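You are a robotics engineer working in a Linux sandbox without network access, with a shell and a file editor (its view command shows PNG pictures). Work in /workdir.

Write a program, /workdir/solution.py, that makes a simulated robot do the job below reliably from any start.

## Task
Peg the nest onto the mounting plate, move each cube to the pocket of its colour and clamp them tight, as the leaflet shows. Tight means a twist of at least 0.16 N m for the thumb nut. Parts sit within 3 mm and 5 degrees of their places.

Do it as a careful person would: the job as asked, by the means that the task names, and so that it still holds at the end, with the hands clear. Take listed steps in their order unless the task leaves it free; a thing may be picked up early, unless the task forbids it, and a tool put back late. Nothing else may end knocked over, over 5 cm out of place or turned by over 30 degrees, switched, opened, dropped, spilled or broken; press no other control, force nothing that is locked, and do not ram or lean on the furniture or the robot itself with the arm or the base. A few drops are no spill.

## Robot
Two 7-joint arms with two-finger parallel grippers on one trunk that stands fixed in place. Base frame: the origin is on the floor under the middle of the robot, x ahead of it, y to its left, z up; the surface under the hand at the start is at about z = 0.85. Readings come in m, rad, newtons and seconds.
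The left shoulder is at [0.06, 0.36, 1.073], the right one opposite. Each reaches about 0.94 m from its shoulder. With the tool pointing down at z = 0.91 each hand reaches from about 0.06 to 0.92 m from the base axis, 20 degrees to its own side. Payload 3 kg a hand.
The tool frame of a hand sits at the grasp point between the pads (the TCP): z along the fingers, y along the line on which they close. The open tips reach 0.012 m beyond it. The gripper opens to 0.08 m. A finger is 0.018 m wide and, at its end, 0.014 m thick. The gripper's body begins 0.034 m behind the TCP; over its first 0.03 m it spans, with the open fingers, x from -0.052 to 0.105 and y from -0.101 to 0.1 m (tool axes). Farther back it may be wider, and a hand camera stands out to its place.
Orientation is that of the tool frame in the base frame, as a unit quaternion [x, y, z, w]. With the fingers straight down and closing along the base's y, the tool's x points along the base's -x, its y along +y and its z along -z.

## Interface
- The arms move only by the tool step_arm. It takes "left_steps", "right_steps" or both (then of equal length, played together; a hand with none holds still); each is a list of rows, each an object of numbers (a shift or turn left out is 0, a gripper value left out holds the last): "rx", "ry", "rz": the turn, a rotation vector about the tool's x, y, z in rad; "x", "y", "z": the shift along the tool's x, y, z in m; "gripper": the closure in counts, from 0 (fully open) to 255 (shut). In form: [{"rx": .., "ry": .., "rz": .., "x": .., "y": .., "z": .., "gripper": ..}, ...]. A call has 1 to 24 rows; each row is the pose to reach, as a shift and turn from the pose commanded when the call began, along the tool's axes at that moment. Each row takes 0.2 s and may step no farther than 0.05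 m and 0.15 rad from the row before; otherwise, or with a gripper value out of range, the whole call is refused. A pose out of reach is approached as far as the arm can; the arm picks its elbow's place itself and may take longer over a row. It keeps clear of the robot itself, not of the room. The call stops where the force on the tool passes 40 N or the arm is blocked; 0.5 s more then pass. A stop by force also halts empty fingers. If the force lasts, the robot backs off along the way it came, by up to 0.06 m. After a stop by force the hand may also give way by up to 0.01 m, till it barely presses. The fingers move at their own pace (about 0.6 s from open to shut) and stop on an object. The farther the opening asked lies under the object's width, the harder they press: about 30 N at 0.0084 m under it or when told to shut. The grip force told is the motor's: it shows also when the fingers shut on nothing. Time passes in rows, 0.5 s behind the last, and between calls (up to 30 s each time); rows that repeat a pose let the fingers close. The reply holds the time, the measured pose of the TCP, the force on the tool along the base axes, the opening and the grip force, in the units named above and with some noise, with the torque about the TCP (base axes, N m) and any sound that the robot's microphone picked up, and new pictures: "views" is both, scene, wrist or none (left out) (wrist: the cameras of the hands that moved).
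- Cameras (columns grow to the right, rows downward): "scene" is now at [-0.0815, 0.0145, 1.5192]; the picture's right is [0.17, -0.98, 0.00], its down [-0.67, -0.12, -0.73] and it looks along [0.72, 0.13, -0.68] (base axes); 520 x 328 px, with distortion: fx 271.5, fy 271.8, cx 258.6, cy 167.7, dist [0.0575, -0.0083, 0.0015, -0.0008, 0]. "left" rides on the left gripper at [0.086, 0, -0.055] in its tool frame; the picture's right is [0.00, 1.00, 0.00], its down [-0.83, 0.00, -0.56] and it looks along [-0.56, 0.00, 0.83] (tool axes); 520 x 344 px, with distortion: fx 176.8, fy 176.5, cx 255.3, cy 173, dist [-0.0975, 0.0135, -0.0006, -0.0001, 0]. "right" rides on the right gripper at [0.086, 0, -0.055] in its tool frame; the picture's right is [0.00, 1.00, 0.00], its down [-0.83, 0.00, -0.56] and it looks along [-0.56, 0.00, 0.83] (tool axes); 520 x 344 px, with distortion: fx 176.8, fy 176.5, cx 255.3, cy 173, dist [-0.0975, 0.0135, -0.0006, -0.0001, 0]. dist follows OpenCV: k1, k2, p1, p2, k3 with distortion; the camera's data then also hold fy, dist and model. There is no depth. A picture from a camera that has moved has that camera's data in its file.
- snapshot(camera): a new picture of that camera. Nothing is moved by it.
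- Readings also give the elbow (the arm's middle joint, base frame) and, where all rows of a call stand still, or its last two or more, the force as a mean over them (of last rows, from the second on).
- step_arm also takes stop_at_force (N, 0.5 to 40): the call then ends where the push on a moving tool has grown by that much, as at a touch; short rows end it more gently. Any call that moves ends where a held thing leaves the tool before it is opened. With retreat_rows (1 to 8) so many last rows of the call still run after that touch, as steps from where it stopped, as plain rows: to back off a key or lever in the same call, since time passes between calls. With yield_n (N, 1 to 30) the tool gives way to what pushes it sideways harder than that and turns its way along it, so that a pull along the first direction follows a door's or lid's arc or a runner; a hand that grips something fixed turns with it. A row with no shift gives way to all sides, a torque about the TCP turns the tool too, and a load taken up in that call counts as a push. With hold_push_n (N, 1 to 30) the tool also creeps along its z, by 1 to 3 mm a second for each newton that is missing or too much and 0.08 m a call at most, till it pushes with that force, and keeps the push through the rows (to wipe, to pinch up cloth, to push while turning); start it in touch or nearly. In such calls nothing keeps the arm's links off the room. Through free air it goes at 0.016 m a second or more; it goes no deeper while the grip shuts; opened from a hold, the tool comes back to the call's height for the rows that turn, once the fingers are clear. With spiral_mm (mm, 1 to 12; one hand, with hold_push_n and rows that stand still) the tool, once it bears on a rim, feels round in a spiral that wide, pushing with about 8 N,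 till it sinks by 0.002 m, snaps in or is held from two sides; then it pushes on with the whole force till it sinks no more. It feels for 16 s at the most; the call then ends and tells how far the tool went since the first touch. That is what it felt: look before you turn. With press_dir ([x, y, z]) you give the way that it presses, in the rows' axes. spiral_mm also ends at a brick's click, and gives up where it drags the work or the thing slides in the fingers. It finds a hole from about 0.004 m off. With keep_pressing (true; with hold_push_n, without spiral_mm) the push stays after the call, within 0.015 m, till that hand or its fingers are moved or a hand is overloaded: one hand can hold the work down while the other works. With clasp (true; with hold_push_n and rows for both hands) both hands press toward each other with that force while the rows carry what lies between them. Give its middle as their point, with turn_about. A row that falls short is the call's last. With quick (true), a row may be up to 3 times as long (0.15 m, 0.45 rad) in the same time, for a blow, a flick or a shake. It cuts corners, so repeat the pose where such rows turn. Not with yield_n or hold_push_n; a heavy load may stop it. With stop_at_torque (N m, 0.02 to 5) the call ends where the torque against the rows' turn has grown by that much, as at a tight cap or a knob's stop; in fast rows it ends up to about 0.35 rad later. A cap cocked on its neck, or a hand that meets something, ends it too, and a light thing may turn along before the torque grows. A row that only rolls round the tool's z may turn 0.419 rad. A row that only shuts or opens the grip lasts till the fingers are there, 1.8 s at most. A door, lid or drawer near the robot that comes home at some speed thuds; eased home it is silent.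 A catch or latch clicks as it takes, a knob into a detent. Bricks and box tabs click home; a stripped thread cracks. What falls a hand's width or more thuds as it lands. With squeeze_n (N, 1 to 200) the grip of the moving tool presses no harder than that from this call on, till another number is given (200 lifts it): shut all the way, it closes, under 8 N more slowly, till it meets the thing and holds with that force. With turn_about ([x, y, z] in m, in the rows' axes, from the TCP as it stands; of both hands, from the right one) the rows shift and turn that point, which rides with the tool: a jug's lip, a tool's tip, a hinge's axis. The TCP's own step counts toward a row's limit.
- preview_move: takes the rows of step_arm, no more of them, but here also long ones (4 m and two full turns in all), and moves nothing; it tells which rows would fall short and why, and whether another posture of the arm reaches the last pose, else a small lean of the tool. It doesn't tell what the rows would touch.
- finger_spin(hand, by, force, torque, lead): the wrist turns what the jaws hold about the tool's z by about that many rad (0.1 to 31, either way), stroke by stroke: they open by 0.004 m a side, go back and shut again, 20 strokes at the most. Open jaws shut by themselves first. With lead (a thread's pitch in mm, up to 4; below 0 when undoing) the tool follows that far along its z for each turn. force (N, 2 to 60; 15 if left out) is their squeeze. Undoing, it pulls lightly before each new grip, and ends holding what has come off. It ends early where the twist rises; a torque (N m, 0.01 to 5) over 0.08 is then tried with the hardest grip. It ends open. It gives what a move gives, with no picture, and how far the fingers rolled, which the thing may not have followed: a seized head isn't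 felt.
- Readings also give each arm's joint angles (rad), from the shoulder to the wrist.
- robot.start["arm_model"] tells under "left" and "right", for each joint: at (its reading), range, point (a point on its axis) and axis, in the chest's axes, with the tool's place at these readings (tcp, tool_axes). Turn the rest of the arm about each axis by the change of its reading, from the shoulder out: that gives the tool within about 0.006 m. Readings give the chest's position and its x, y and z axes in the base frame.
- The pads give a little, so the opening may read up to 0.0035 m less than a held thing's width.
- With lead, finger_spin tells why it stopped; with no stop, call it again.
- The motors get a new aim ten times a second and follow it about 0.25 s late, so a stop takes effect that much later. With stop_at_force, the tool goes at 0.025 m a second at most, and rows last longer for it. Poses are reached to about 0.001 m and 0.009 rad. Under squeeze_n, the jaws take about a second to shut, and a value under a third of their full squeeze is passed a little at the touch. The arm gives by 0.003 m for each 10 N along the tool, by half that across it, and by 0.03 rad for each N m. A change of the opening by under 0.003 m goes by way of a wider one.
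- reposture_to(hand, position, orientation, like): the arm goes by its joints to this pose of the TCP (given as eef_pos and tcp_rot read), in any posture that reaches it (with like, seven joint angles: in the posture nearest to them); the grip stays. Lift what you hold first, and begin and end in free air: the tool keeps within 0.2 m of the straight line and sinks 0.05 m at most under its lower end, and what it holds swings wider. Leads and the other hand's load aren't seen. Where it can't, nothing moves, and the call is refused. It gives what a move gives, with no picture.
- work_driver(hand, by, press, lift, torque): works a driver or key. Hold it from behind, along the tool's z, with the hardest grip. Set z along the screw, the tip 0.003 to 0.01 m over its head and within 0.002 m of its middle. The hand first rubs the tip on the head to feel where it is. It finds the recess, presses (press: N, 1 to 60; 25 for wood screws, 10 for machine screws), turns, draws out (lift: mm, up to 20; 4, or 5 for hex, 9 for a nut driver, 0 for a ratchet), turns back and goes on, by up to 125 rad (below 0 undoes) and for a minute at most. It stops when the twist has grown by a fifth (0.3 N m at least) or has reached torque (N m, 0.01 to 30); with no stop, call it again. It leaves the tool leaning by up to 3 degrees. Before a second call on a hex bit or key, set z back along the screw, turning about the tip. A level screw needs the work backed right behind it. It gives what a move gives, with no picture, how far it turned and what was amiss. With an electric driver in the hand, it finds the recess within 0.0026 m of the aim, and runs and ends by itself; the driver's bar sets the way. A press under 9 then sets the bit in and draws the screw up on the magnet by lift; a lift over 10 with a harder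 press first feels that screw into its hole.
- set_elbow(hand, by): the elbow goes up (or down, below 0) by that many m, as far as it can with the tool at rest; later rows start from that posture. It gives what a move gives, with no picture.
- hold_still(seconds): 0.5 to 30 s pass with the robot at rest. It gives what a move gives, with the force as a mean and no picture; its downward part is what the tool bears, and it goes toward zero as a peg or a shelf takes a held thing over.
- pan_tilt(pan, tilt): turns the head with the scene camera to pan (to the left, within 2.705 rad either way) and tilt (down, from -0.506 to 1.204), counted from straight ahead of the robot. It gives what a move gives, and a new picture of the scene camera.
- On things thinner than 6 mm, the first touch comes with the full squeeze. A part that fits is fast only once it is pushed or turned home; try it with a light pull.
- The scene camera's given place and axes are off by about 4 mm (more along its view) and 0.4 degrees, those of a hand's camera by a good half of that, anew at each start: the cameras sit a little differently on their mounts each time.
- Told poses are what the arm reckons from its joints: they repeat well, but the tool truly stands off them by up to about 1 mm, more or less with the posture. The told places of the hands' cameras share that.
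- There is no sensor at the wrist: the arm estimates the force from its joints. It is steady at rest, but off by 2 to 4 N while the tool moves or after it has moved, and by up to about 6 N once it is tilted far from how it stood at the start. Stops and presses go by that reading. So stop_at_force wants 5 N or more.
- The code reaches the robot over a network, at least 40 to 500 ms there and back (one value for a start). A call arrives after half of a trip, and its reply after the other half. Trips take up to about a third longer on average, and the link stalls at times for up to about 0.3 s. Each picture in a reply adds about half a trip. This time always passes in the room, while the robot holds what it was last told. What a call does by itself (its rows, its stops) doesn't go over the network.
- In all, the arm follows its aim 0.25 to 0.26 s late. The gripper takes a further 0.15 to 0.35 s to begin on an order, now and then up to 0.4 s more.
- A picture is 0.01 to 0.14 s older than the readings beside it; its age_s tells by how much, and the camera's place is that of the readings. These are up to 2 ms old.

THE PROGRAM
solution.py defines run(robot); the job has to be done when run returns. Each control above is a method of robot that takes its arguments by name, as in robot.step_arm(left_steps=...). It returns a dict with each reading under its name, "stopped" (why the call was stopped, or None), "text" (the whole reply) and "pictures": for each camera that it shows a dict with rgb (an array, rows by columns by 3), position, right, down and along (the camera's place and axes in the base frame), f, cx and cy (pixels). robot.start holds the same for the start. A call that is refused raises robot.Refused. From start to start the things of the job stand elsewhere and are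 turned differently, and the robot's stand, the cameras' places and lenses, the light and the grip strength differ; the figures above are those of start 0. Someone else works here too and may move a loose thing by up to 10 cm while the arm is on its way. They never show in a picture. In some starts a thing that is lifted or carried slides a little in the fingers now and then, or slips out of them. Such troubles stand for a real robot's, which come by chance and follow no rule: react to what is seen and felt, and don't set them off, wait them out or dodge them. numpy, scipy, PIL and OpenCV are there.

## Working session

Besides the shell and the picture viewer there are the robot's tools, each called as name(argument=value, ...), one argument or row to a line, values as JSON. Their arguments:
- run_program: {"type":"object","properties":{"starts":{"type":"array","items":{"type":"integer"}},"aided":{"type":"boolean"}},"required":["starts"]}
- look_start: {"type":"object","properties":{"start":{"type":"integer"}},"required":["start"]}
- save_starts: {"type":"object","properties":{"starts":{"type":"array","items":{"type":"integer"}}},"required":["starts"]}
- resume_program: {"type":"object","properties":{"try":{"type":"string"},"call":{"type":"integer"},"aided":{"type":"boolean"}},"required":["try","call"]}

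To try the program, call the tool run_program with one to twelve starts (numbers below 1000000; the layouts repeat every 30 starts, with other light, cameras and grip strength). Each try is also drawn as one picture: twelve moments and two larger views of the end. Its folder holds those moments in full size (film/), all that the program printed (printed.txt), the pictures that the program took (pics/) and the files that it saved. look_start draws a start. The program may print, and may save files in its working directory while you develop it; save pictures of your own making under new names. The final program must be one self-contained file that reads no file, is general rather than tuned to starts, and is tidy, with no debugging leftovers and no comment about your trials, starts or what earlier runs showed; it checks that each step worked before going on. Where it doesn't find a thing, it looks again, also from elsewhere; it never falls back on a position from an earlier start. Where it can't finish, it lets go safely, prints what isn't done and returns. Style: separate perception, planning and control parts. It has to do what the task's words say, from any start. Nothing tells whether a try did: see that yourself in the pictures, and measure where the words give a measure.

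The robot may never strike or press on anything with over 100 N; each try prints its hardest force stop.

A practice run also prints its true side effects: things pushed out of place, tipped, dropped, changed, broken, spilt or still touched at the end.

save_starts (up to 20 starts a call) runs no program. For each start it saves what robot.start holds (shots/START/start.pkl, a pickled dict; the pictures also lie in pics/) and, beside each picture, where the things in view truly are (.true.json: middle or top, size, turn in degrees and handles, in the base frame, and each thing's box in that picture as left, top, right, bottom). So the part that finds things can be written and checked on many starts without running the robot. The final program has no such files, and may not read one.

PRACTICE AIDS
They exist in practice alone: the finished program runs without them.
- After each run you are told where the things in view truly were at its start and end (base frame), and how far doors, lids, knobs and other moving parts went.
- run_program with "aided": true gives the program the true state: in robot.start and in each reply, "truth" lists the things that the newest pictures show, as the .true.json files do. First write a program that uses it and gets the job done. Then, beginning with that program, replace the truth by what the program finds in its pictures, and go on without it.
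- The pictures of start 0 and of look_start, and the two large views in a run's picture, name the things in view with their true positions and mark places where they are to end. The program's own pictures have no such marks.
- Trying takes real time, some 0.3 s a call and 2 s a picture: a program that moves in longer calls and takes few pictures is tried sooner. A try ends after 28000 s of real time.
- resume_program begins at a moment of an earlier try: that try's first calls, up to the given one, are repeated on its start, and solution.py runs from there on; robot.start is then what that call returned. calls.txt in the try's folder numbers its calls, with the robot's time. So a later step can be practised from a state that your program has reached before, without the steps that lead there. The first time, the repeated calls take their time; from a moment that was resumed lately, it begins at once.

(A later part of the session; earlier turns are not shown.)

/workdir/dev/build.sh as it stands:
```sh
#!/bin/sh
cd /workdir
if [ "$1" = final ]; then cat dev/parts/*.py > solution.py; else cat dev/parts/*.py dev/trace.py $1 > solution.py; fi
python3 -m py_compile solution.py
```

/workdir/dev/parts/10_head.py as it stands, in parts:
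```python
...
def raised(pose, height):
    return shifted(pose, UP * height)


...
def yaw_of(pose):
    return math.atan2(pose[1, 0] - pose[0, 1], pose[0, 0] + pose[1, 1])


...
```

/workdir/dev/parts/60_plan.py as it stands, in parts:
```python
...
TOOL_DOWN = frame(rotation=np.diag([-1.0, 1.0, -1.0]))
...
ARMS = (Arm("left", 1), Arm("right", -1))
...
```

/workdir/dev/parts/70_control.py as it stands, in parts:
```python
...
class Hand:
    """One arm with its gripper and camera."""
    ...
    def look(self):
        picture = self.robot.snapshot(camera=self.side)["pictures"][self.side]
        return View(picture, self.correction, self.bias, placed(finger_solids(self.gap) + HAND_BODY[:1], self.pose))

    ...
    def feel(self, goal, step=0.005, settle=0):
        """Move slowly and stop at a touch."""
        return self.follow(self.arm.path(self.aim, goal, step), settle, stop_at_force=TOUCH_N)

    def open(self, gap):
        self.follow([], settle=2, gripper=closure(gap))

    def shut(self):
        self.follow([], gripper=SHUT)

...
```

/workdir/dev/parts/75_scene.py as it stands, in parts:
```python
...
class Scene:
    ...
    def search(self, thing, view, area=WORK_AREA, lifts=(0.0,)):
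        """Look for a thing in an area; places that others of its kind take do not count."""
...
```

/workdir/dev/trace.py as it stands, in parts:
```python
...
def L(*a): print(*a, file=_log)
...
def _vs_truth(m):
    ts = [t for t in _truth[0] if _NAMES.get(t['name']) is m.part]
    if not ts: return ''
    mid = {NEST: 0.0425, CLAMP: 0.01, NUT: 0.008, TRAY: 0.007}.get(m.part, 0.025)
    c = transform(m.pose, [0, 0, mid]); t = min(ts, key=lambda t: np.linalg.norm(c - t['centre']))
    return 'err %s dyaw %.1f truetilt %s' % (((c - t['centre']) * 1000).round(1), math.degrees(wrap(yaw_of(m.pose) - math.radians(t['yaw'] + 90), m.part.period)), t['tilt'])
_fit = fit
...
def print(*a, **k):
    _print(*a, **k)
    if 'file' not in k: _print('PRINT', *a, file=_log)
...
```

View /workdir/runs/018_start48/film.png

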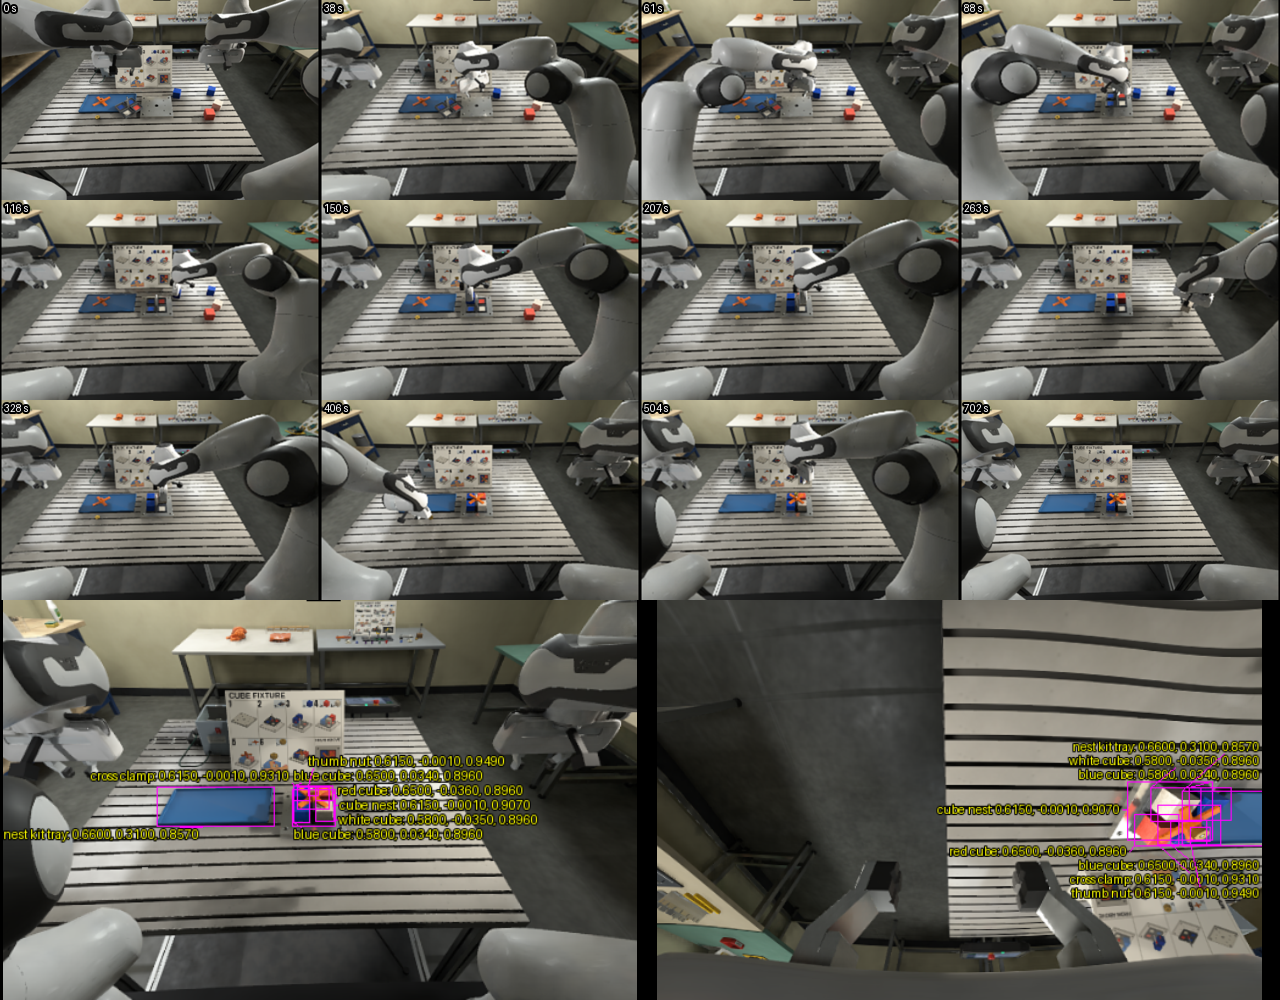

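```bash
cd /workdir; cat > dev/lg.py <<'E'
import sys,re
# usage: lg.py rundir from to : compact log between call numbers
f,a,b=sys.argv[1],int(sys.argv[2]),int(sys.argv[3])
n=0;run=[];out=[]
def flush():
    global run
    if len(run)>3:
        best=max(run,key=lambda l:float(re.search(r' q (\S+)/',l).group(1)))
        out.append(run[0]); out.append(f'   ...{len(run)} fits, best:'+best[6:])
    else: out.extend(run)
    run=[]
cur=''
for l in open(f'runs/{f}/log.txt'):
    l=l.rstrip()
    m=re.match(r'#(\d+) (\S+) (.*)',l)
    if m: n=int(m.group(1))
    if not a<=n<=b: continue
    if l.startswith('   fit'):
        l=re.sub(r'\s+',' ',l); l='   '+l.strip().replace('truetilt','tt')
        if run and run[-1].split('(')[0]!=l.split('(')[0]: flush()
        run.append(l); continue
    flush()
    if m:
        s=m.group(3); r=re.search(r'(\d+) rows',s); g=re.search(r' g(\d+)',s)
        out.append(f"#{n} {m.group(2)[:4]} {'L' if 'left' in s else 'R'}"+(f" {r.group(1)}r" if r else '')+(f" g{g.group(1)}" if g else '')+(' feel' if 'stop_at' in s else '')+(' spiral' if 'spiral' in s else '')+(' REFUSED'+s.split('REFUSED')[1] if 'REFUSED' in s else ''))
    elif l.startswith('      t'):
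        l=re.sub(r'\s+',' ',l); l=re.sub(r' T \[\S+ \S+ (\S+)\]',r' Tz \1',l).replace(',','')
        out[-1]+=l[:190]
    elif l.startswith('         off'): pass
    else: out.append(l[:200])
flush()
print('\n'.join(out))
E
grep -n -B12 "PRINT" runs/018_start48/log.txt | grep -E "PRINT|^[0-9]+-#" | awk '/PRINT/{print last, $0} {last=$1}' | cut -c1-120; python3 dev/lg.py 018_start48 155 235
```

```text
328-#98 331:PRINT Trying again: the white cube has shifted in the fingers
331:PRINT 375:PRINT Trying again: the white cube does not lie in the fingers as it should
454-#117 457:PRINT Trying again: the white cube has shifted in the fingers
457:PRINT 501:PRINT Trying again: the white cube does not lie in the fingers as it should
547-#137 550:PRINT Trying again: the white cube has shifted in the fingers
550:PRINT 594:PRINT Trying again: the white cube does not lie in the fingers as it should
685-#172 688:PRINT Trying again: the fingers missed the cross clamp
791-#196 794:PRINT Trying again: the fingers missed the thumb nut
798-#198 801:PRINT Trying again: the thumb nut is not where it was
810-#202 813:PRINT Trying again: the fingers have no room beside the thumb nut
831-#209 834:PRINT Trying again: the fingers met something beside the thumb nut
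843-#213 846:PRINT Trying again: the fingers have no room beside the thumb nut
864-#220 867:PRINT Trying again: the fingers met something beside the thumb nut
876-#224 879:PRINT Trying again: the fingers have no room beside the thumb nut
969-#258 971:PRINT The nut bears a twist of 0.36 N m and stands 0.0 mm over the clamp.
975-#260 978:PRINT The fixture is built and clamped tight.
#155 step R 21r t327.7 [ 0.5786 -0.0376 0.9855] F [-0.6 -0.9 -0.7] Tz 0.1 gap 0.0494 28.1
#156 step R 4r t329.1 [ 0.5784 -0.0373 0.9653] F [1.0 0.8 -1.0] Tz -0.01 gap 0.0494 27.7
#157 snap R
   fit white cube (0.5791 -0.0380 0.9209 y180.0 t0.4) d [ 0.2 -1.2 0.4] q 0.99/0.76 n177 inhand v1 err [ 0. -1.9 0.9] dyaw -0.0 tt 0
   fit nest (0.6153 -0.0012 0.8648 y-0.2 t0.5) d [ 0.1 -0.1 -0. ] q 1.00/0.96 n31 inplace v1 err [ 0.5 -0.5 0.3] dyaw -0.2 tt 0
#158 step R 7r t331.3 [ 0.5797 -0.0363 0.9276] F [-0.4 -1.2 -1.7] Tz -0.05 gap 0.0494 28.4
#159 step R 11r feel t334.1 [ 0.5799 -0.0363 0.9159] F [-1.8 -1.1 4.6] Tz -0.02 gap 0.0494 27.7
#160 step R 3r g77 t336.1 [ 0.5798 -0.0363 0.916 ] F [-0.4 0.5 -1.5] Tz -0.09 gap 0.0555 0.1
#161 step R 7r t338.0 [ 0.5788 -0.0356 0.9847] F [-0.3 -0.5 -0.3] Tz -0.09 gap 0.0555 0.0
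#162 snap R
   fit white cube (0.5802 -0.0364 0.8711 y179.8 t0.5) d [0.4 0.2 0.3] q 0.87/1.00 n147 seated v1 err [ 0.2 -1.1 0.1] dyaw -0.2 tt 0
#163 step R 21r t343.1 [ 0.4489 -0.4805 1.148 ] F [0.0 -2.2 -0.9] Tz -0.01 gap 0.0555 0.1
#164 step L 13r g64 t346.3 [0.6493 0.3652 0.9624] F [-0.9 -3.0 -0.7] Tz -0.11 gap 0.0597 0.1
#165 snap L
   fit cross clamp (0.6754 0.3638 0.8539 y41.6 t0.8) d [-1.9 -0.8 0.1] q 0.81/1.00 n294 v1 err [ 0.2 -1.1 -0.1] dyaw -0.4 tt 0
   fit thumb nut (0.5256 0.3510 0.8501 y-1.9 t10.2) d [-3.6 -4.5 -0.2] q 0.81/0.99 n61 v1 err [-0.2 0.1 -0. ] dyaw -0.9 tt 0
#166 step L 10r g64 t349.1 [0.6751 0.366 0.9455] F [-1.1 -1.8 -1.1] Tz -0.05 gap 0.0597 0.0
#167 snap L
   fit cross clamp (0.6757 0.3642 0.8539 y42.1 t0.5) d [0.3 0.4 0. ] q 0.75/1.00 n296 v1 err [ 0.6 -0.8 -0.1] dyaw 0.1 tt 0
   fit thumb nut (0.5266 0.3494 0.8485 y-2.0 t2.5) d [ 1. -1.6 -1.6] q 0.88/1.00 n106 v1 err [-0. -0.5 -1.5] dyaw -1.0 tt 0
   fit cross clamp (0.6758 0.3640 0.8535 y42.0 t0.6) d [ 0.1 -0.2 -0.4] q 0.78/1.00 n588 any v2 err [ 0.7 -1. -0.5] dyaw -0.0 tt 0
#168 step L 5r t351.3 [0.6742 0.3649 0.9174] F [-1.3 -2.5 -0.2] Tz -0.05 gap 0.0597 0.0
#169 step L 12r feel t354.3 [0.6743 0.3654 0.873 ] F [-2.1 -1.4 2.1] Tz -0.05 gap 0.0597 0.2
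#170 step L 1r g255 t355.6 [0.6742 0.3655 0.8733] F [-1.7 -3.4 -0.4] Tz -0.05 gap 0.0357 3.0 stops so far: 1 the hardest at 40 N | stopped in row 1 (left hand): the force on the tool passed its limit at 40 N (
#171 step L 3r g64 t356.7 [0.6742 0.3656 0.8732] F [-1.9 -2.8 -0.7] Tz -0.03 gap 0.0597 0.0 stops so far: 1 the hardest at 40 N
#172 step L 7r t358.7 [0.6746 0.3649 0.9453] F [-0.6 -2.7 -0.9] Tz -0.06 gap 0.0597 0.0 stops so far: 1 the hardest at 40 N
PRINT Trying again: the fingers missed the cross clamp
#173 step L 10r g64 t361.5 [0.6478 0.3643 0.962 ] F [0.0 -2.3 0.7] Tz -0.03 gap 0.0597 0.0 stops so far: 1 the hardest at 40 N
#174 snap L
   fit cross clamp (0.6780 0.3664 0.8539 y42.0 t0.5) d [2.2 2.4 0.4] q 0.81/1.00 n288 v1 err [ 0.9 -1.6 -0.1] dyaw 0.0 tt 0
   fit thumb nut (0.5263 0.3495 0.8497 y-2.1 t7.9) d [-0.3 0.1 1.2] q 0.94/1.00 n54 v1 err [ 0.3 -0.1 -0.4] dyaw -1.1 tt 0
#175 step L 10r g64 t364.4 [0.6747 0.3652 0.9442] F [-1.6 -2.5 -0.8] Tz -0.19 gap 0.0597 0.1 stops so far: 1 the hardest at 40 N
#176 snap L
   fit cross clamp (0.6783 0.3665 0.8539 y42.5 t0.5) d [ 0.2 0.2 -0. ] q 0.79/1.00 n296 v1 err [ 1.2 -1.5 -0.1] dyaw 0.5 tt 0
   fit thumb nut (0.5261 0.3491 0.8480 y-2.1 t3.1) d [-0.2 -0.5 -1.7] q 0.88/0.99 n106 v1 err [-0.5 -0.8 -2. ] dyaw -1.1 tt 0
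   fit cross clamp (0.6784 0.3665 0.8538 y42.5 t0.8) d [ 0.1 -0. -0.1] q 0.82/1.00 n584 any v2 err [ 1.2 -1.5 -0.2] dyaw 0.5 tt 0
#177 step L 5r t366.4 [0.6769 0.3672 0.9181] F [-1.0 -1.6 0.8] Tz -0.1 gap 0.0597 0.1 stops so far: 1 the hardest at 40 N
#178 step L 13r feel t369.5 [0.6767 0.3678 0.8731] F [0.3 -2.5 -0.3] Tz -0.05 gap 0.0597 0.1 stops so far: 1 the hardest at 40 N
#179 step L 1r g255 t370.9 [0.6768 0.3678 0.8733] F [-0.7 -2.3 0.1] Tz -0.07 gap 0.0277 27.7 stops so far: 1 the hardest at 40 N
#180 step L 19r t375.3 [0.6144 0.0001 1.0177] F [-1.3 -0.9 -0.4] Tz -0.16 gap 0.0277 28.4 stops so far: 1 the hardest at 40 N
#181 snap L
   fit cross clamp (0.6158 -0.0016 0.9987 y44.7 t0.2) d [-0. -0.4 0.5] q 0.58/0.95 n330 inhand v1 err [ 0.8 -1.5 0.7] dyaw 0.7 tt 0
   ...36 fits, best: cross clamp (0.6159 -0.0016 0.9987 y44.7 t0.2) d [-0. -0.4 0.5] q 0.59/0.95 n330 inhand v1 err [ 0.8 -1.5 0.7] dyaw 0.7 tt 0
   fit nest (0.6153 -0.0012 0.8648 y-0.2 t0.5) d [0. 0. 0.] q 0.00/0.00 n0 inplace v1 err [ 0.5 -0.5 0.3] dyaw -0.2 tt 0
#182 step L 6r t380.4 [0.6141 0.0008 0.9814] F [-0.8 -3.0 -1.9] Tz -0.17 gap 0.0277 27.7 stops so far: 1 the hardest at 40 N
#183 step L 24r feel t385.8 [ 0.6139 -0.0001 0.9453] F [0.0 -1.7 -1.2] Tz -0.01 gap 0.0277 28.1 stops so far: 1 the hardest at 40 N
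#184 step L 6r feel t387.5 [ 0.6144 -0.0002 0.9403] F [-2.8 -3.8 4.3] Tz 0.06 gap 0.0277 28.1 stops so far: 1 the hardest at 40 N
#185 step L 3r g147 t389.5 [ 0.6142 -0.0001 0.9403] F [-2.2 -2.4 0.2] Tz 0.01 gap 0.0334 0.1 stops so far: 1 the hardest at 40 N
#186 step L 7r t391.5 [0.6135 0.0004 1.0091] F [0.1 -1.2 -0.6] Tz -0.12 gap 0.0334 0.0 stops so far: 1 the hardest at 40 N
#187 snap L
   fit cross clamp (0.6149 -0.0027 0.9208 y44.5 t0.4) d [-0.5 -1.4 0. ] q 0.62/0.98 n296 seated v1 err [ 0.9 -1.7 -0.2] dyaw 0.5 tt 0
#188 step L 16r g77 t396.8 [0.5252 0.3755 0.9558] F [-0.2 -1.1 -1.3] Tz -0.16 gap 0.0555 0.1 stops so far: 1 the hardest at 40 N
#189 snap L
   fit thumb nut (0.5277 0.3468 0.8472 y-2.1 t1.3) d [ 1.6 -2.3 -0.8] q 0.92/1.00 n103 v1 err [ 0.6 -3.1 -2.8] dyaw -1.1 tt 0
#190 step L 12r g77 t399.9 [0.529 0.352 0.9372] F [-0.4 -2.5 -0.3] Tz -0.12 gap 0.0555 0.0 stops so far: 1 the hardest at 40 N
#191 snap L
   fit thumb nut (0.5290 0.3485 0.8481 y-2.1 t4.3) d [1.3 1.8 0.8] q 0.92/1.00 n119 v1 err [ 1.4 -1.3 -2. ] dyaw -1.1 tt 0
   fit thumb nut (0.5283 0.3487 0.8492 y-2.1 t3.3) d [-0.7 0.2 1.2] q 0.91/1.00 n225 any v2 err [ 0.8 -1.2 -0.8] dyaw -1.1 tt 0
#192 step L 5r t401.7 [0.5271 0.3495 0.9114] F [-1.0 -2.0 1.0] Tz -0.13 gap 0.0555 0.0 stops so far: 1 the hardest at 40 N
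#193 step L 13r feel t404.9 [0.5274 0.3492 0.8663] F [-0.4 -2.4 0.8] Tz -0.09 gap 0.0555 0.0 stops so far: 1 the hardest at 40 N
#194 step L 1r g255 t406.2 [0.5274 0.3492 0.8664] F [-0.5 -2.5 1.1] Tz -0.08 gap 0.0 21.2 stops so far: 1 the hardest at 40 N
#195 step L 3r g77 t408.0 [0.5274 0.3492 0.8664] F [-0.9 -2.5 1.1] Tz -0.08 gap 0.0559 0.0 stops so far: 1 the hardest at 40 N
#196 step L 7r t409.9 [0.527 0.3496 0.9383] F [-0.7 -3.4 -1.3] Tz -0.16 gap 0.0559 0.1 stops so far: 1 the hardest at 40 N
PRINT Trying again: the fingers missed the thumb nut
#197 step L 12r g77 t414.3 [0.5286 0.3755 0.9575] F [-0.7 -1.6 -1.0] Tz -0.05 gap 0.0559 0.0 stops so far: 1 the hardest at 40 N
#198 snap L
   fit thumb nut (0.5257 0.3496 0.8492 y-2.1 t12.9) d [-2.6 0.9 -0.1] q 0.15/0.00 n104 v1 err [-0.1 74.8 -0. ] dyaw -8.1 tt 17
   fit thumb nut (0.5273 0.2723 0.8484 y0.0 t12.7) d [ 2.1 -3.4 -1.6] q 0.90/1.00 n81 v1 err [-0.3 -1.4 -0.8] dyaw -6.0 tt 17
PRINT Trying again: the thumb nut is not where it was
#199 step L 8r g77 t417.6 [0.5111 0.2949 0.9569] F [-1.1 -3.1 -0.6] Tz -0.05 gap 0.0559 0.1 stops so far: 1 the hardest at 40 N
#200 snap L
   fit thumb nut (0.5283 0.2707 0.8476 y0.9 t13.8) d [ 0.9 -1.6 -0.7] q 0.91/1.00 n102 v1 err [ 0.4 -1.9 -1.6] dyaw -5.1 tt 17
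#201 step L 15r g77 t421.4 [0.5078 0.2653 0.935 ] F [-1.8 -0.9 -1.2] Tz -0.12 gap 0.0559 0.1 stops so far: 1 the hardest at 40 N
#202 snap L
   fit thumb nut (0.5300 0.2727 0.8483 y0.1 t20.1) d [1.8 2. 0.6] q 0.87/1.00 n120 v1 err [ 1.3 -0.5 -1.2] dyaw -5.9 tt 17
   fit thumb nut (0.5292 0.2721 0.8491 y0.3 t19.8) d [-0.8 -0.6 0.8] q 0.86/1.00 n224 any v2 err [ 0.5 -1. -0.4] dyaw -5.7 tt 17
PRINT Trying again: the fingers have no room beside the thumb nut
#203 step L 15r g77 t425.7 [0.5126 0.2951 0.9577] F [-0.6 -2.6 -0.5] Tz -0.17 gap 0.0559 0.1 stops so far: 1 the hardest at 40 N
#204 snap L
   fit thumb nut (0.5290 0.2706 0.8475 y0.9 t16.2) d [-0.2 -1.5 -1.6] q 0.93/1.00 n103 v1 err [ 0.8 -2. -1.8] dyaw -5.1 tt 17
#205 step L 13r g77 t429.1 [0.4969 0.2717 0.9325] F [-2.4 -0.8 -3.2] Tz -0.06 gap 0.0559 0.2 stops so far: 1 the hardest at 40 N
#206 snap L
   fit thumb nut (0.5306 0.2715 0.8480 y1.3 t17.5) d [1.6 0.9 0.5] q 0.87/0.96 n120 v1 err [ 2.4 -0.7 -1.4] dyaw -4.7 tt 17
   fit thumb nut (0.5278 0.2719 0.8496 y1.1 t14.3) d [-2.9 0.4 1.6] q 0.87/0.98 n224 any v2 err [-0.1 -0.7 0.3] dyaw -4.9 tt 17
#207 step L 5r t430.9 [0.511 0.277 0.9105] F [-0.7 -0.9 -1.6] Tz -0.02 gap 0.0559 0.0 stops so far: 1 the hardest at 40 N
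#208 step L 13r feel t433.8 [0.5225 0.2744 0.8665] F [-1.0 -1.2 -0.6] Tz -0.02 gap 0.0559 0.1 stops so far: 1 the hardest at 40 N | stopped in row 12 (left hand): the force on the tool changed by as much as was
#209 step L 7r t435.8 [0.5045 0.2779 0.9359] F [-1.2 -2.5 -2.4] Tz -0.07 gap 0.0559 0.1 stops so far: 1 the hardest at 40 N
PRINT Trying again: the fingers met something beside the thumb nut
#210 step L 18r g77 t441.1 [0.5317 0.2982 0.9585] F [-1.9 -2.2 -0.5] Tz -0.18 gap 0.0559 0.2 stops so far: 1 the hardest at 40 N
#211 snap L
   fit thumb nut (0.5291 0.2714 0.8478 y0.5 t22.1) d [ 1.3 -0.5 -1.8] q 0.89/1.00 n101 v1 err [ 0.1 -1.6 -1.8] dyaw -5.5 tt 17
#212 step L 15r g77 t444.9 [0.5045 0.2782 0.9356] F [-1.5 -3.0 0.6] Tz -0.04 gap 0.0559 0.1 stops so far: 1 the hardest at 40 N
#213 snap L
   fit thumb nut (0.5312 0.2713 0.8477 y0.8 t21.5) d [ 2.1 -0.1 -0.1] q 0.88/1.00 n118 v1 err [ 2.3 -1.5 -1.9] dyaw -5.2 tt 17
   fit thumb nut (0.5295 0.2725 0.8494 y0.2 t22.1) d [-1.7 1.2 1.7] q 0.89/1.00 n223 any v2 err [ 0.5 -0.7 -0.2] dyaw -5.8 tt 17
PRINT Trying again: the fingers have no room beside the thumb nut
#214 step L 10r g115 t448.1 [0.5131 0.2956 0.9577] F [-0.1 -2.6 -0.5] Tz -0.14 gap 0.0437 0.0 stops so far: 1 the hardest at 40 N
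#215 snap L
   fit thumb nut (0.5289 0.2714 0.8480 y0.7 t15.4) d [-0.6 -1.1 -1.4] q 0.91/1.00 n103 v1 err [ 0.8 -1.4 -1.3] dyaw -5.3 tt 17
#216 step L 14r g115 t451.6 [0.4935 0.2712 0.9316] F [-1.1 -2.5 0.3] Tz -0.04 gap 0.0437 0.0 stops so far: 1 the hardest at 40 N
#217 snap L
   fit thumb nut (0.5303 0.2715 0.8479 y1.0 t15.8) d [ 1.4 0.1 -0.1] q 0.86/0.95 n121 v1 err [ 2.2 -0.9 -1.4] dyaw -5.0 tt 17
   fit thumb nut (0.5282 0.2716 0.8490 y0.9 t14.0) d [-2.1 0.1 1.1] q 0.88/0.98 n223 any v2 err [ 0.3 -0.9 -0.2] dyaw -5.1 tt 17
#218 step L 5r t453.3 [0.5125 0.2761 0.9098] F [-2.9 -1.4 -0.5] Tz -0.1 gap 0.0437 0.0 stops so far: 1 the hardest at 40 N
#219 step L 13r feel t456.2 [0.5219 0.2739 0.866 ] F [-1.5 -0.7 -0.9] Tz -0.06 gap 0.0437 0.0 stops so far: 1 the hardest at 40 N | stopped in row 12 (left hand): the force on the tool changed by as much as was
#220 step L 7r t458.2 [0.505 0.2769 0.9358] F [-0.5 -1.6 -1.9] Tz -0.04 gap 0.0437 0.1 stops so far: 1 the hardest at 40 N
PRINT Trying again: the fingers met something beside the thumb nut
#221 step L 18r g77 t463.5 [0.5324 0.2986 0.9571] F [-1.2 -2.3 0.1] Tz -0.21 gap 0.0559 0.0 stops so far: 1 the hardest at 40 N
#222 snap L
   fit thumb nut (0.5284 0.2710 0.8474 y0.6 t14.8) d [ 0.1 -0.6 -1.6] q 0.93/1.00 n102 v1 err [ 0.3 -1.8 -1.8] dyaw -5.4 tt 17
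#223 step L 15r g77 t467.2 [0.5057 0.2773 0.9353] F [0.3 -1.5 -1.5] Tz -0.1 gap 0.0559 0.1 stops so far: 1 the hardest at 40 N
#224 snap L
   fit thumb nut (0.5305 0.2718 0.8477 y0.6 t20.8) d [2.2 0.8 0.3] q 0.90/1.00 n120 v1 err [ 1.7 -1.1 -1.8] dyaw -5.4 tt 17
   fit thumb nut (0.5294 0.2722 0.8491 y0.4 t21.6) d [-1.2 0.4 1.4] q 0.88/1.00 n225 any v2 err [ 0.4 -0.8 -0.5] dyaw -5.6 tt 17
PRINT Trying again: the fingers have no room beside the thumb nut
#225 step L 10r g77 t470.5 [0.5136 0.295 0.9577] F [-1.1 -2.6 0.1] Tz -0.12 gap 0.0559 0.0 stops so far: 1 the hardest at 40 N
#226 snap L
   fit thumb nut (0.5288 0.2710 0.8479 y0.7 t15.1) d [-0.6 -1.2 -1.2] q 0.93/1.00 n103 v1 err [ 0.7 -1.8 -1.4] dyaw -5.3 tt 17
#227 step L 14r g77 t474.1 [0.4944 0.2725 0.932 ] F [0.7 -2.0 -2.1] Tz -0.04 gap 0.0559 0.1 stops so far: 1 the hardest at 40 N
#228 snap L
   fit thumb nut (0.5323 0.2713 0.8474 y1.3 t20.4) d [ 3.6 0.3 -0.4] q 0.84/0.95 n117 v1 err [ 3.7 -0.9 -2.1] dyaw -4.7 tt 17
   fit thumb nut (0.5277 0.2719 0.8495 y1.0 t13.2) d [-4.6 0.6 2.1] q 0.84/0.98 n224 any v2 err [-0.1 -0.8 0.3] dyaw -5.0 tt 17
#229 step L 5r t475.9 [0.5115 0.2759 0.9101] F [-0.5 -2.2 0.0] Tz 0.0 gap 0.0559 0.0 stops so far: 1 the hardest at 40 N
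#230 step L 13r feel t479.0 [0.5215 0.2742 0.866 ] F [-0.8 -2.4 -1.8] Tz -0.07 gap 0.0559 0.1 stops so far: 1 the hardest at 40 N
#231 step L 1r g255 t480.7 [0.5215 0.2742 0.866 ] F [-1.5 -2.0 -1.9] Tz -0.07 gap 0.0274 28.6 stops so far: 1 the hardest at 40 N
#232 step L 17r t484.7 [ 0.6136 -0.0008 1.0149] F [-1.7 -2.1 -2.0] Tz -0.17 gap 0.0274 28.5 stops so far: 1 the hardest at 40 N
#233 snap L
   fit thumb nut (0.6156 -0.0043 0.9975 y-67.9 t3.2) d [ 0.8 -1.9 -0.3] q 0.78/0.91 n136 inhand v1 err [ 0.4 -1.9 0.5] dyaw -5.9 tt 5
   fit cross clamp (0.6153 -0.0027 0.9209 y44.2 t0.4) d [ 0.4 -0.1 0. ] q 0.60/0.96 n329 inplace v1 err [ 1.3 -1.8 -0.1] dyaw 0.2 tt 0
#234 step L 6r t486.7 [0.6138 0.0002 0.9805] F [-1.9 -2.0 -1.0] Tz -0.01 gap 0.0274 27.4 stops so far: 1 the hardest at 40 N
#235 step L 11r feel t489.5 [0.6142 0.0001 0.9669] F [-1.7 -0.8 4.8] Tz -0.07 gap 0.0274 27.9 stops so far: 1 the hardest at 40 N
```

```bash
cd /workdir; sed -i 's/l=re.sub(r.\\s+., ., l); l=re.sub/XX/' dev/lg.py; python3 - <<'E'
s=open('/workdir/dev/lg.py').read()
s=s.replace("        out[-1]+=l[:190]","        l=re.sub(r'stops so far: \\d+ the hardest at \\d+ N( \\|)?','',l).replace('the force on the tool changed by as much as was asked','TOUCH')\n        out[-1]+=l[:170]")
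open('/workdir/dev/lg.py','w').write(s)
E
python3 dev/lg.py 018_start31 146 185; python3 dev/lg.py 018_start48 236 260
```

```text
#146 snap L
   fit thumb nut (0.6134 0.0506 1.0000 y-23.2 t1.1) d [-0.2 1. 1.1] q 0.61/0.68 n148 inhand v1 err [-0.5 0.5 -0. ] dyaw 32.8 tt 0
   ...36 fits, best: thumb nut (0.6135 0.0506 0.9999 y-23.2 t1.1) d [-0.1 0.9 1.1] q 0.62/0.68 n148 inhand v1 err [-0.4 0.5 -0.1] dyaw 32.8 tt 0
PRINT Trying again: the thumb nut does not lie in the fingers as it should
#147 step L 4r t319.6 [0.6153 0.0489 1.0181] F [0.8 -1.8 -1.7] Tz 0.01 gap 0.027 37.1
#148 step L 4r t321.1 [0.6171 0.049 1.0171] F [0.9 -1.8 -0.3] Tz 0.11 gap 0.027 37.1
#149 snap L
   fit thumb nut (0.6151 0.0510 0.9989 y-23.3 t1.1) d [-0.4 1. 1.1] q 0.63/0.67 n148 inhand v1 err [ 0.2 -0.1 -0.1] dyaw 32.7 tt 0
   ...36 fits, best: thumb nut (0.6151 0.0510 0.9989 y-23.3 t1.1) d [-0.4 1. 1.1] q 0.63/0.67 n148 inhand v1 err [ 0.2 -0.1 -0.1] dyaw 32.7 tt 0
PRINT Trying again: the thumb nut does not lie in the fingers as it should
#150 step L 4r t324.2 [0.6171 0.049 1.0171] F [0.7 -2.1 0.2] Tz 0.12 gap 0.027 37.2
#151 step L 21r t329.2 [0.4943 0.4978 0.8979] F [1.4 -0.1 -1.0] Tz 0.12 gap 0.027 36.7
#152 snap L
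   fit thumb nut (0.4938 0.4983 0.8784 y24.0 t3.4) d [ 0.8 0.1 -0.2] q 0.91/1.00 n146 inhand v1 err [ 2.4 0.3 -1.6] dyaw 33.0 tt 0
#153 step L 5r feel t331.1 [0.4958 0.4978 0.8773] F [-0.3 -0.8 -0.2] Tz 0.0 gap 0.027 37.0
#154 step L 9r feel t333.5 [0.4961 0.4978 0.8684] F [0.4 -1.3 6.0] Tz -0.14 gap 0.027 36.9
#155 step L 3r g77 t335.5 [0.4961 0.4978 0.8685] F [1.4 -0.5 0.9] Tz -0.12 gap 0.056 0.0
#156 step L 7r t337.5 [0.4958 0.4976 0.9376] F [1.3 0.5 0.5] Tz 0.07 gap 0.056 0.1
#157 step L 13r g77 t343.3 [0.4885 0.5225 0.9603] F [1.7 0.0 1.2] Tz -0.02 gap 0.056 0.0
#158 snap L
   fit thumb nut (0.4931 0.4968 0.8480 y23.6 t2.7) d [-1.4 -1.6 -0.9] q 0.90/1.00 n106 v1 err [ 0.1 -0.9 -2. ] dyaw 33.6 tt 0
#159 step L 10r g77 t346.2 [0.4966 0.4974 0.9376] F [1.0 0.3 1.1] Tz 0.18 gap 0.056 0.0
#160 snap L
   fit thumb nut (0.4938 0.4978 0.8484 y23.6 t3.5) d [0.7 1.1 0.3] q 0.95/0.97 n130 v1 err [ 0.4 0.1 -1.7] dyaw 33.6 tt 0
   fit thumb nut (0.4933 0.4978 0.8489 y23.6 t2.8) d [-0.5 -0. 0.6] q 0.90/0.98 n235 any v2 err [ 0.1 0.1 -1.1] dyaw 33.6 tt 0
#161 step L 5r t348.2 [0.4938 0.4969 0.9109] F [1.3 -0.2 0.9] Tz 0.08 gap 0.056 0.1
#162 step L 13r feel t351.4 [0.494 0.497 0.8655] F [0.7 -0.1 -0.5] Tz -0.04 gap 0.056 0.0
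#163 step L 1r g255 t353.1 [0.494 0.497 0.8655] F [0.5 -0.7 -0.2] Tz -0.01 gap 0.0272 36.7
#164 step L 22r t355.5 [0.5242 0.3822 0.9489] F [1.1 -2.0 0.4] Tz 0.03 gap 0.0 28.8 stopped in row 9 (left hand): the held thing left the tool; the commanded pose is now the measured on
PRINT Trying again: the left hand was stopped on its way
#165 step L 4r t356.9 [0.5239 0.384 0.9487] F [1.3 -0.7 1.4] Tz 0.06 gap 0.0 28.4
#166 step L 7r t358.9 [0.5235 0.3841 1.0082] F [1.3 -0.8 -0.2] Tz 0.16 gap 0.0 28.6
#167 step L 6r g0 t360.8 [0.4641 0.4396 1.0436] F [1.3 -0.9 0.7] Tz 0.08 gap 0.0799 0.0
#168 snap L
   fit thumb nut (0.4945 0.4978 0.8503 y0.0 t14.3) d [3.5 0.8 0.3] q 0.97/1.00 n73 v1 err [0.5 0.7 0. ] dyaw 21.0 tt 0
#169 step L 7r g77 t363.9 [0.4876 0.5219 0.9617] F [0.1 -1.4 0.7] Tz 0.17 gap 0.056 0.0
#170 snap L
   fit thumb nut (0.4925 0.4968 0.8493 y0.3 t2.9) d [-2. -1. -1.] q 0.86/1.00 n105 v1 err [ 0.2 0.1 -0.7] dyaw 21.3 tt 0
#171 step L 14r g77 t367.5 [0.4737 0.4956 0.9393] F [0.8 0.9 0.9] Tz 0.0 gap 0.056 0.1
#172 snap L
   fit thumb nut (0.4934 0.4977 0.8485 y0.3 t2.9) d [ 0.9 1. -0.8] q 0.91/0.96 n127 v1 err [ 1. 0.8 -1.5] dyaw 21.3 tt 0
   fit thumb nut (0.4924 0.4973 0.8494 y0.3 t2.4) d [-1. -0.5 0.9] q 0.86/0.98 n233 any v2 err [ 0.2 0.5 -0.6] dyaw 21.3 tt 0
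#173 step L 6r t369.7 [0.4933 0.4968 0.9137] F [1.1 -0.2 0.4] Tz -0.02 gap 0.056 0.0
#174 step L 12r feel t372.7 [0.4938 0.4959 0.8687] F [1.3 -1.6 1.0] Tz 0.08 gap 0.056 0.0
#175 step L 1r g255 t374.6 [0.4938 0.4959 0.8687] F [0.5 -0.9 0.1] Tz 0.08 gap 0.0272 36.9
#176 step L 22r t379.7 [0.6162 0.0484 1.019 ] F [1.3 0.9 0.1] Tz 0.02 gap 0.0272 37.7
#177 snap L
   fit thumb nut (0.6147 0.0499 1.0007 y-45.2 t0.7) d [-0.4 0.1 1. ] q 0.62/0.53 n148 inhand v1 err [-0.2 0.8 0.7] dyaw 21.8 tt 1
   ...36 fits, best: thumb nut (0.6147 0.0499 1.0007 y-45.2 t0.8) d [-0.4 0.1 1. ] q 0.63/0.53 n149 inhand v1 err [-0.2 0.9 0.7] dyaw 21.8 tt 1
PRINT Trying again: the thumb nut does not lie in the fingers as it should
#178 step L 4r t382.7 [0.6162 0.0484 1.0189] F [0.9 -0.1 0.7] Tz 0.0 gap 0.0272 37.1
#179 step L 4r t384.2 [0.6159 0.0485 1.0168] F [0.9 -1.7 -0.9] Tz 0.02 gap 0.0272 36.6
#180 snap L
   fit thumb nut (0.6146 0.0501 0.9986 y-45.7 t1.0) d [-0.3 0. 1.1] q 0.63/0.62 n148 inhand v1 err [-0.3 1. 0.6] dyaw 21.3 tt 0
   ...36 fits, best: thumb nut (0.6146 0.0501 0.9986 y-45.7 t1.0) d [-0.3 0. 1.1] q 0.63/0.62 n148 inhand v1 err [-0.3 1. 0.6] dyaw 21.3 tt 0
PRINT Trying again: the thumb nut does not lie in the fingers as it should
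#181 step L 4r t387.2 [0.6159 0.0485 1.0168] F [1.4 -0.8 -0.6] Tz 0.0 gap 0.0272 36.4
#182 step L 22r t390.6 [0.492 0.3623 0.9598] F [1.9 0.5 -0.2] Tz -0.02 gap 0.0 29.1 heard: thud | stopped in row 14 (left hand): the held thing left the tool; the commanded pose is now 
PRINT Trying again: the left hand was stopped on its way
#183 step L 4r t392.0 [0.4922 0.3606 0.9602] F [1.3 -0.5 -0.9] Tz 0.07 gap 0.0 28.7
#184 step L 6r t393.8 [0.4919 0.3606 1.0202] F [0.8 -0.4 -0.5] Tz -0.03 gap 0.0 28.6
#185 step L 8r g0 t396.0 [0.4345 0.4194 1.0438] F [0.2 0.1 -0.4] Tz 0.22 gap 0.0794 0.1
#236 step L 3r g150 t491.3 [0.6142 0.0001 0.9669] F [-0.2 -1.7 0.5] Tz -0.12 gap 0.0331 0.1 
#237 step L 7r t493.2 [0.6134 0.0001 1.0366] F [-1.2 -1.4 -1.4] Tz -0.15 gap 0.0331 0.0 
#238 snap L
   fit thumb nut (0.6155 -0.0019 0.9499 y-68.3 t0.2) d [ 0.2 0.9 -0. ] q 0.82/1.00 n122 seated v1 err [ 0.5 -0.9 0.9] dyaw -6.3 tt 0
#239 step L 21r t499.7 [0.4497 0.4812 1.1475] F [-0.8 -2.1 -0.8] Tz -0.16 gap 0.0331 0.0 
#240 step R 20r g77 t504.3 [ 0.6297 -0.0232 1.0591] F [0.4 -0.5 -0.3] Tz 0.03 gap 0.0555 0.1 
#241 snap R
#242 step R 11r g77 t507.1 [ 0.6159 -0.0023 1.0378] F [-0.6 -0.7 -1.5] Tz 0.1 gap 0.0555 0.1 
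#243 snap R
   fit thumb nut (0.6159 -0.0038 0.9488 y-68.3 t5.9) d [ 0.4 -1.9 -1.1] q 0.73/0.97 n235 any v2 err [ 0.4 -2.1 -0.3] dyaw -6.3 tt 0
#244 step R 5r t508.9 [ 0.616 -0.0039 1.0086] F [-0.1 0.5 0.0] Tz -0.01 gap 0.0555 0.0 
#245 step R 12r feel t511.8 [ 0.6152 -0.0031 0.9645] F [-0.7 -0.3 -1.3] Tz 0.0 gap 0.0555 0.1 
#246 fing R t577.5 [ 0.6148 -0.0015 0.961 ] F [-0.1 0.3 -1.5] Tz 0.03 gap 0.0414 0.1  fingers rolled: 18.151 | strokes: 7
#247 fing R t641.1 [ 0.6151 -0.002 0.9575] F [0.0 -0.2 -1.1] Tz 0.07 gap 0.0414 0.1  fingers rolled: 15.708 | strokes: 6
#248 fing R t680.2 [ 0.6149 -0.0017 0.957 ] F [1.3 -0.8 0.8] Tz 0.01 gap 0.0418 0.1  fingers rolled: 5.358 | strokes: 4 | stopped: the twist at the wrist rose to the torque asked fo
#249 step R 12r t683.1 [ 0.6147 -0.0016 0.9569] F [-0.6 -0.1 -1.0] Tz -0.1 gap 0.0418 0.0 
#250 step R 4r t684.5 [ 0.6147 -0.0016 0.9569] F [0.6 0.2 -0.7] Tz -0.05 gap 0.0418 0.2 
#251 step R 1r g255 t685.7 [ 0.6147 -0.0017 0.9568] F [-0.3 -0.1 -0.5] Tz -0.05 gap 0.0274 27.5 
#252 step R 2r t686.6 [ 0.6146 -0.0017 0.9568] F [-0.6 -0.3 -0.6] Tz 0.31 gap 0.0274 27.8 
#253 step R 3r g77 t688.2 [ 0.6146 -0.0017 0.9568] F [-0.4 -0.1 -1.0] Tz 0.05 gap 0.0562 0.0 
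#254 step R 7r t690.1 [ 0.6148 -0.0017 1.0291] F [0.4 -0.5 -0.5] Tz -0.01 gap 0.0562 0.1 
#255 step R 11r g77 t692.9 [ 0.6299 -0.025 1.0507] F [-2.5 -0.8 -0.6] Tz -0.04 gap 0.0562 0.0 
#256 snap R
#257 step R 11r g77 t695.8 [ 0.6159 -0.004 1.0284] F [0.4 -0.3 0.1] Tz -0.04 gap 0.0562 0.0 
#258 snap R
   fit thumb nut (0.6162 -0.0021 0.9409 y-68.3 t5.4) d [0.3 1.6 0. ] q 0.75/0.94 n233 any v2 err [ 0.5 -1.5 -0.2] dyaw 17.7 tt 0
PRINT The nut bears a twist of 0.36 N m and stands 0.0 mm over the clamp.
#259 step L 4r t697.4 [0.4482 0.4813 1.1475] F [-0.9 -2.3 -0.3] Tz -0.06 gap 0.0331 0.1 
#260 step R 21r t702.2 [ 0.4509 -0.4794 1.15 ] F [0.1 0.3 0.1] Tz -0.07 gap 0.0562 0.0 
PRINT The fixture is built and clamped tight.
```

```bash
cd /workdir; sed -n 225,245p runs/018_start48/calls.txt | cut -c1-160; head -5 runs/018_start48/calls.txt | cut -c1-200; grep -n "40[14]\.[0-9]" runs/018_start48/calls.txt | cut -c1-150
cat > dev/x1.py <<'E'

def _x(robot):
    h = Hand(robot, ARMS[0])
    def nut():
        h.look(); L('Q', [(t['centre'], t['tilt']) for t in _truth[0] if 'nut' in t['name']], np.degrees(yaw_of(h.pose @ TOOL_DOWN)))
    nut()
    h.feel(raised(h.aim, -0.045), settle=3); nut()
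    h.shut(); nut()
_run = _x
E
dev/build.sh dev/x1.py
```

```text
225 470.5 s step_arm
226 470.6 s snapshot
227 474.1 s step_arm
228 474.1 s snapshot
229 475.9 s step_arm
230 479.0 s step_arm
231 480.7 s step_arm
232 484.7 s step_arm
233 484.8 s snapshot
234 486.7 s step_arm
235 489.5 s step_arm
236 491.3 s step_arm
237 493.2 s step_arm
238 493.3 s snapshot
239 499.7 s step_arm
240 504.3 s step_arm
241 504.3 s snapshot
242 507.1 s step_arm
243 507.2 s snapshot
244 508.9 s step_arm
245 511.8 s step_arm
1 2.8 s step_arm
2 6.2 s step_arm
3 6.2 s snapshot
4 7.6 s step_arm
5 7.7 s snapshot
192:192 401.7 s step_arm
193:193 404.9 s step_arm
```

```bash
cd /workdir && ls dev dev/parts runs | head -100 && wc -l dev/parts/* && cat dev/build.sh && cat dev/x1.py
```

```text
dev:
ba.py
ba2.py
build.sh
e1.py
e2.py
e3.py
e4.py
e5.py
geo.py
lg.py
lib0.py
mo.py
parts
show.py
t_lib.py
t_plan.py
t_survey.py
t_two.py
trace.py
x1.py

dev/parts:
10_head.py
20_models.py
30_view.py
40_fit.py
50_find.py
60_plan.py
70_control.py
75_scene.py
80_job.py

runs:
002_start1
004_start5
005_start3
006_start2
007_start30
007_start36
007_start37
007_start38
007_start43
007_start45
007_start49
007_start52
007_start53
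007_start54
007_start55
007_start57
008_start12
009_start18
010_start18
011_start18
012_start18
013_start18
014_start18
015_start18
016_start18
017_start18
018_start31
018_start48
  116 dev/parts/10_head.py
   88 dev/parts/20_models.py
  115 dev/parts/30_view.py
  197 dev/parts/40_fit.py
  145 dev/parts/50_find.py
  240 dev/parts/60_plan.py
  119 dev/parts/70_control.py
  137 dev/parts/75_scene.py
  343 dev/parts/80_job.py
 1500 total
#!/bin/sh
cd /workdir
if [ "$1" = final ]; then cat dev/parts/*.py > solution.py; else cat dev/parts/*.py dev/trace.py $1 > solution.py; fi
python3 -m py_compile solution.py

def _x(robot):
    h = Hand(robot, ARMS[0])
    def nut():
        h.look(); L('Q', [(t['centre'], t['tilt']) for t in _truth[0] if 'nut' in t['name']], np.degrees(yaw_of(h.pose @ TOOL_DOWN)))
    nut()
    h.feel(raised(h.aim, -0.045), settle=3); nut()
    h.shut(); nut()
_run = _x
```

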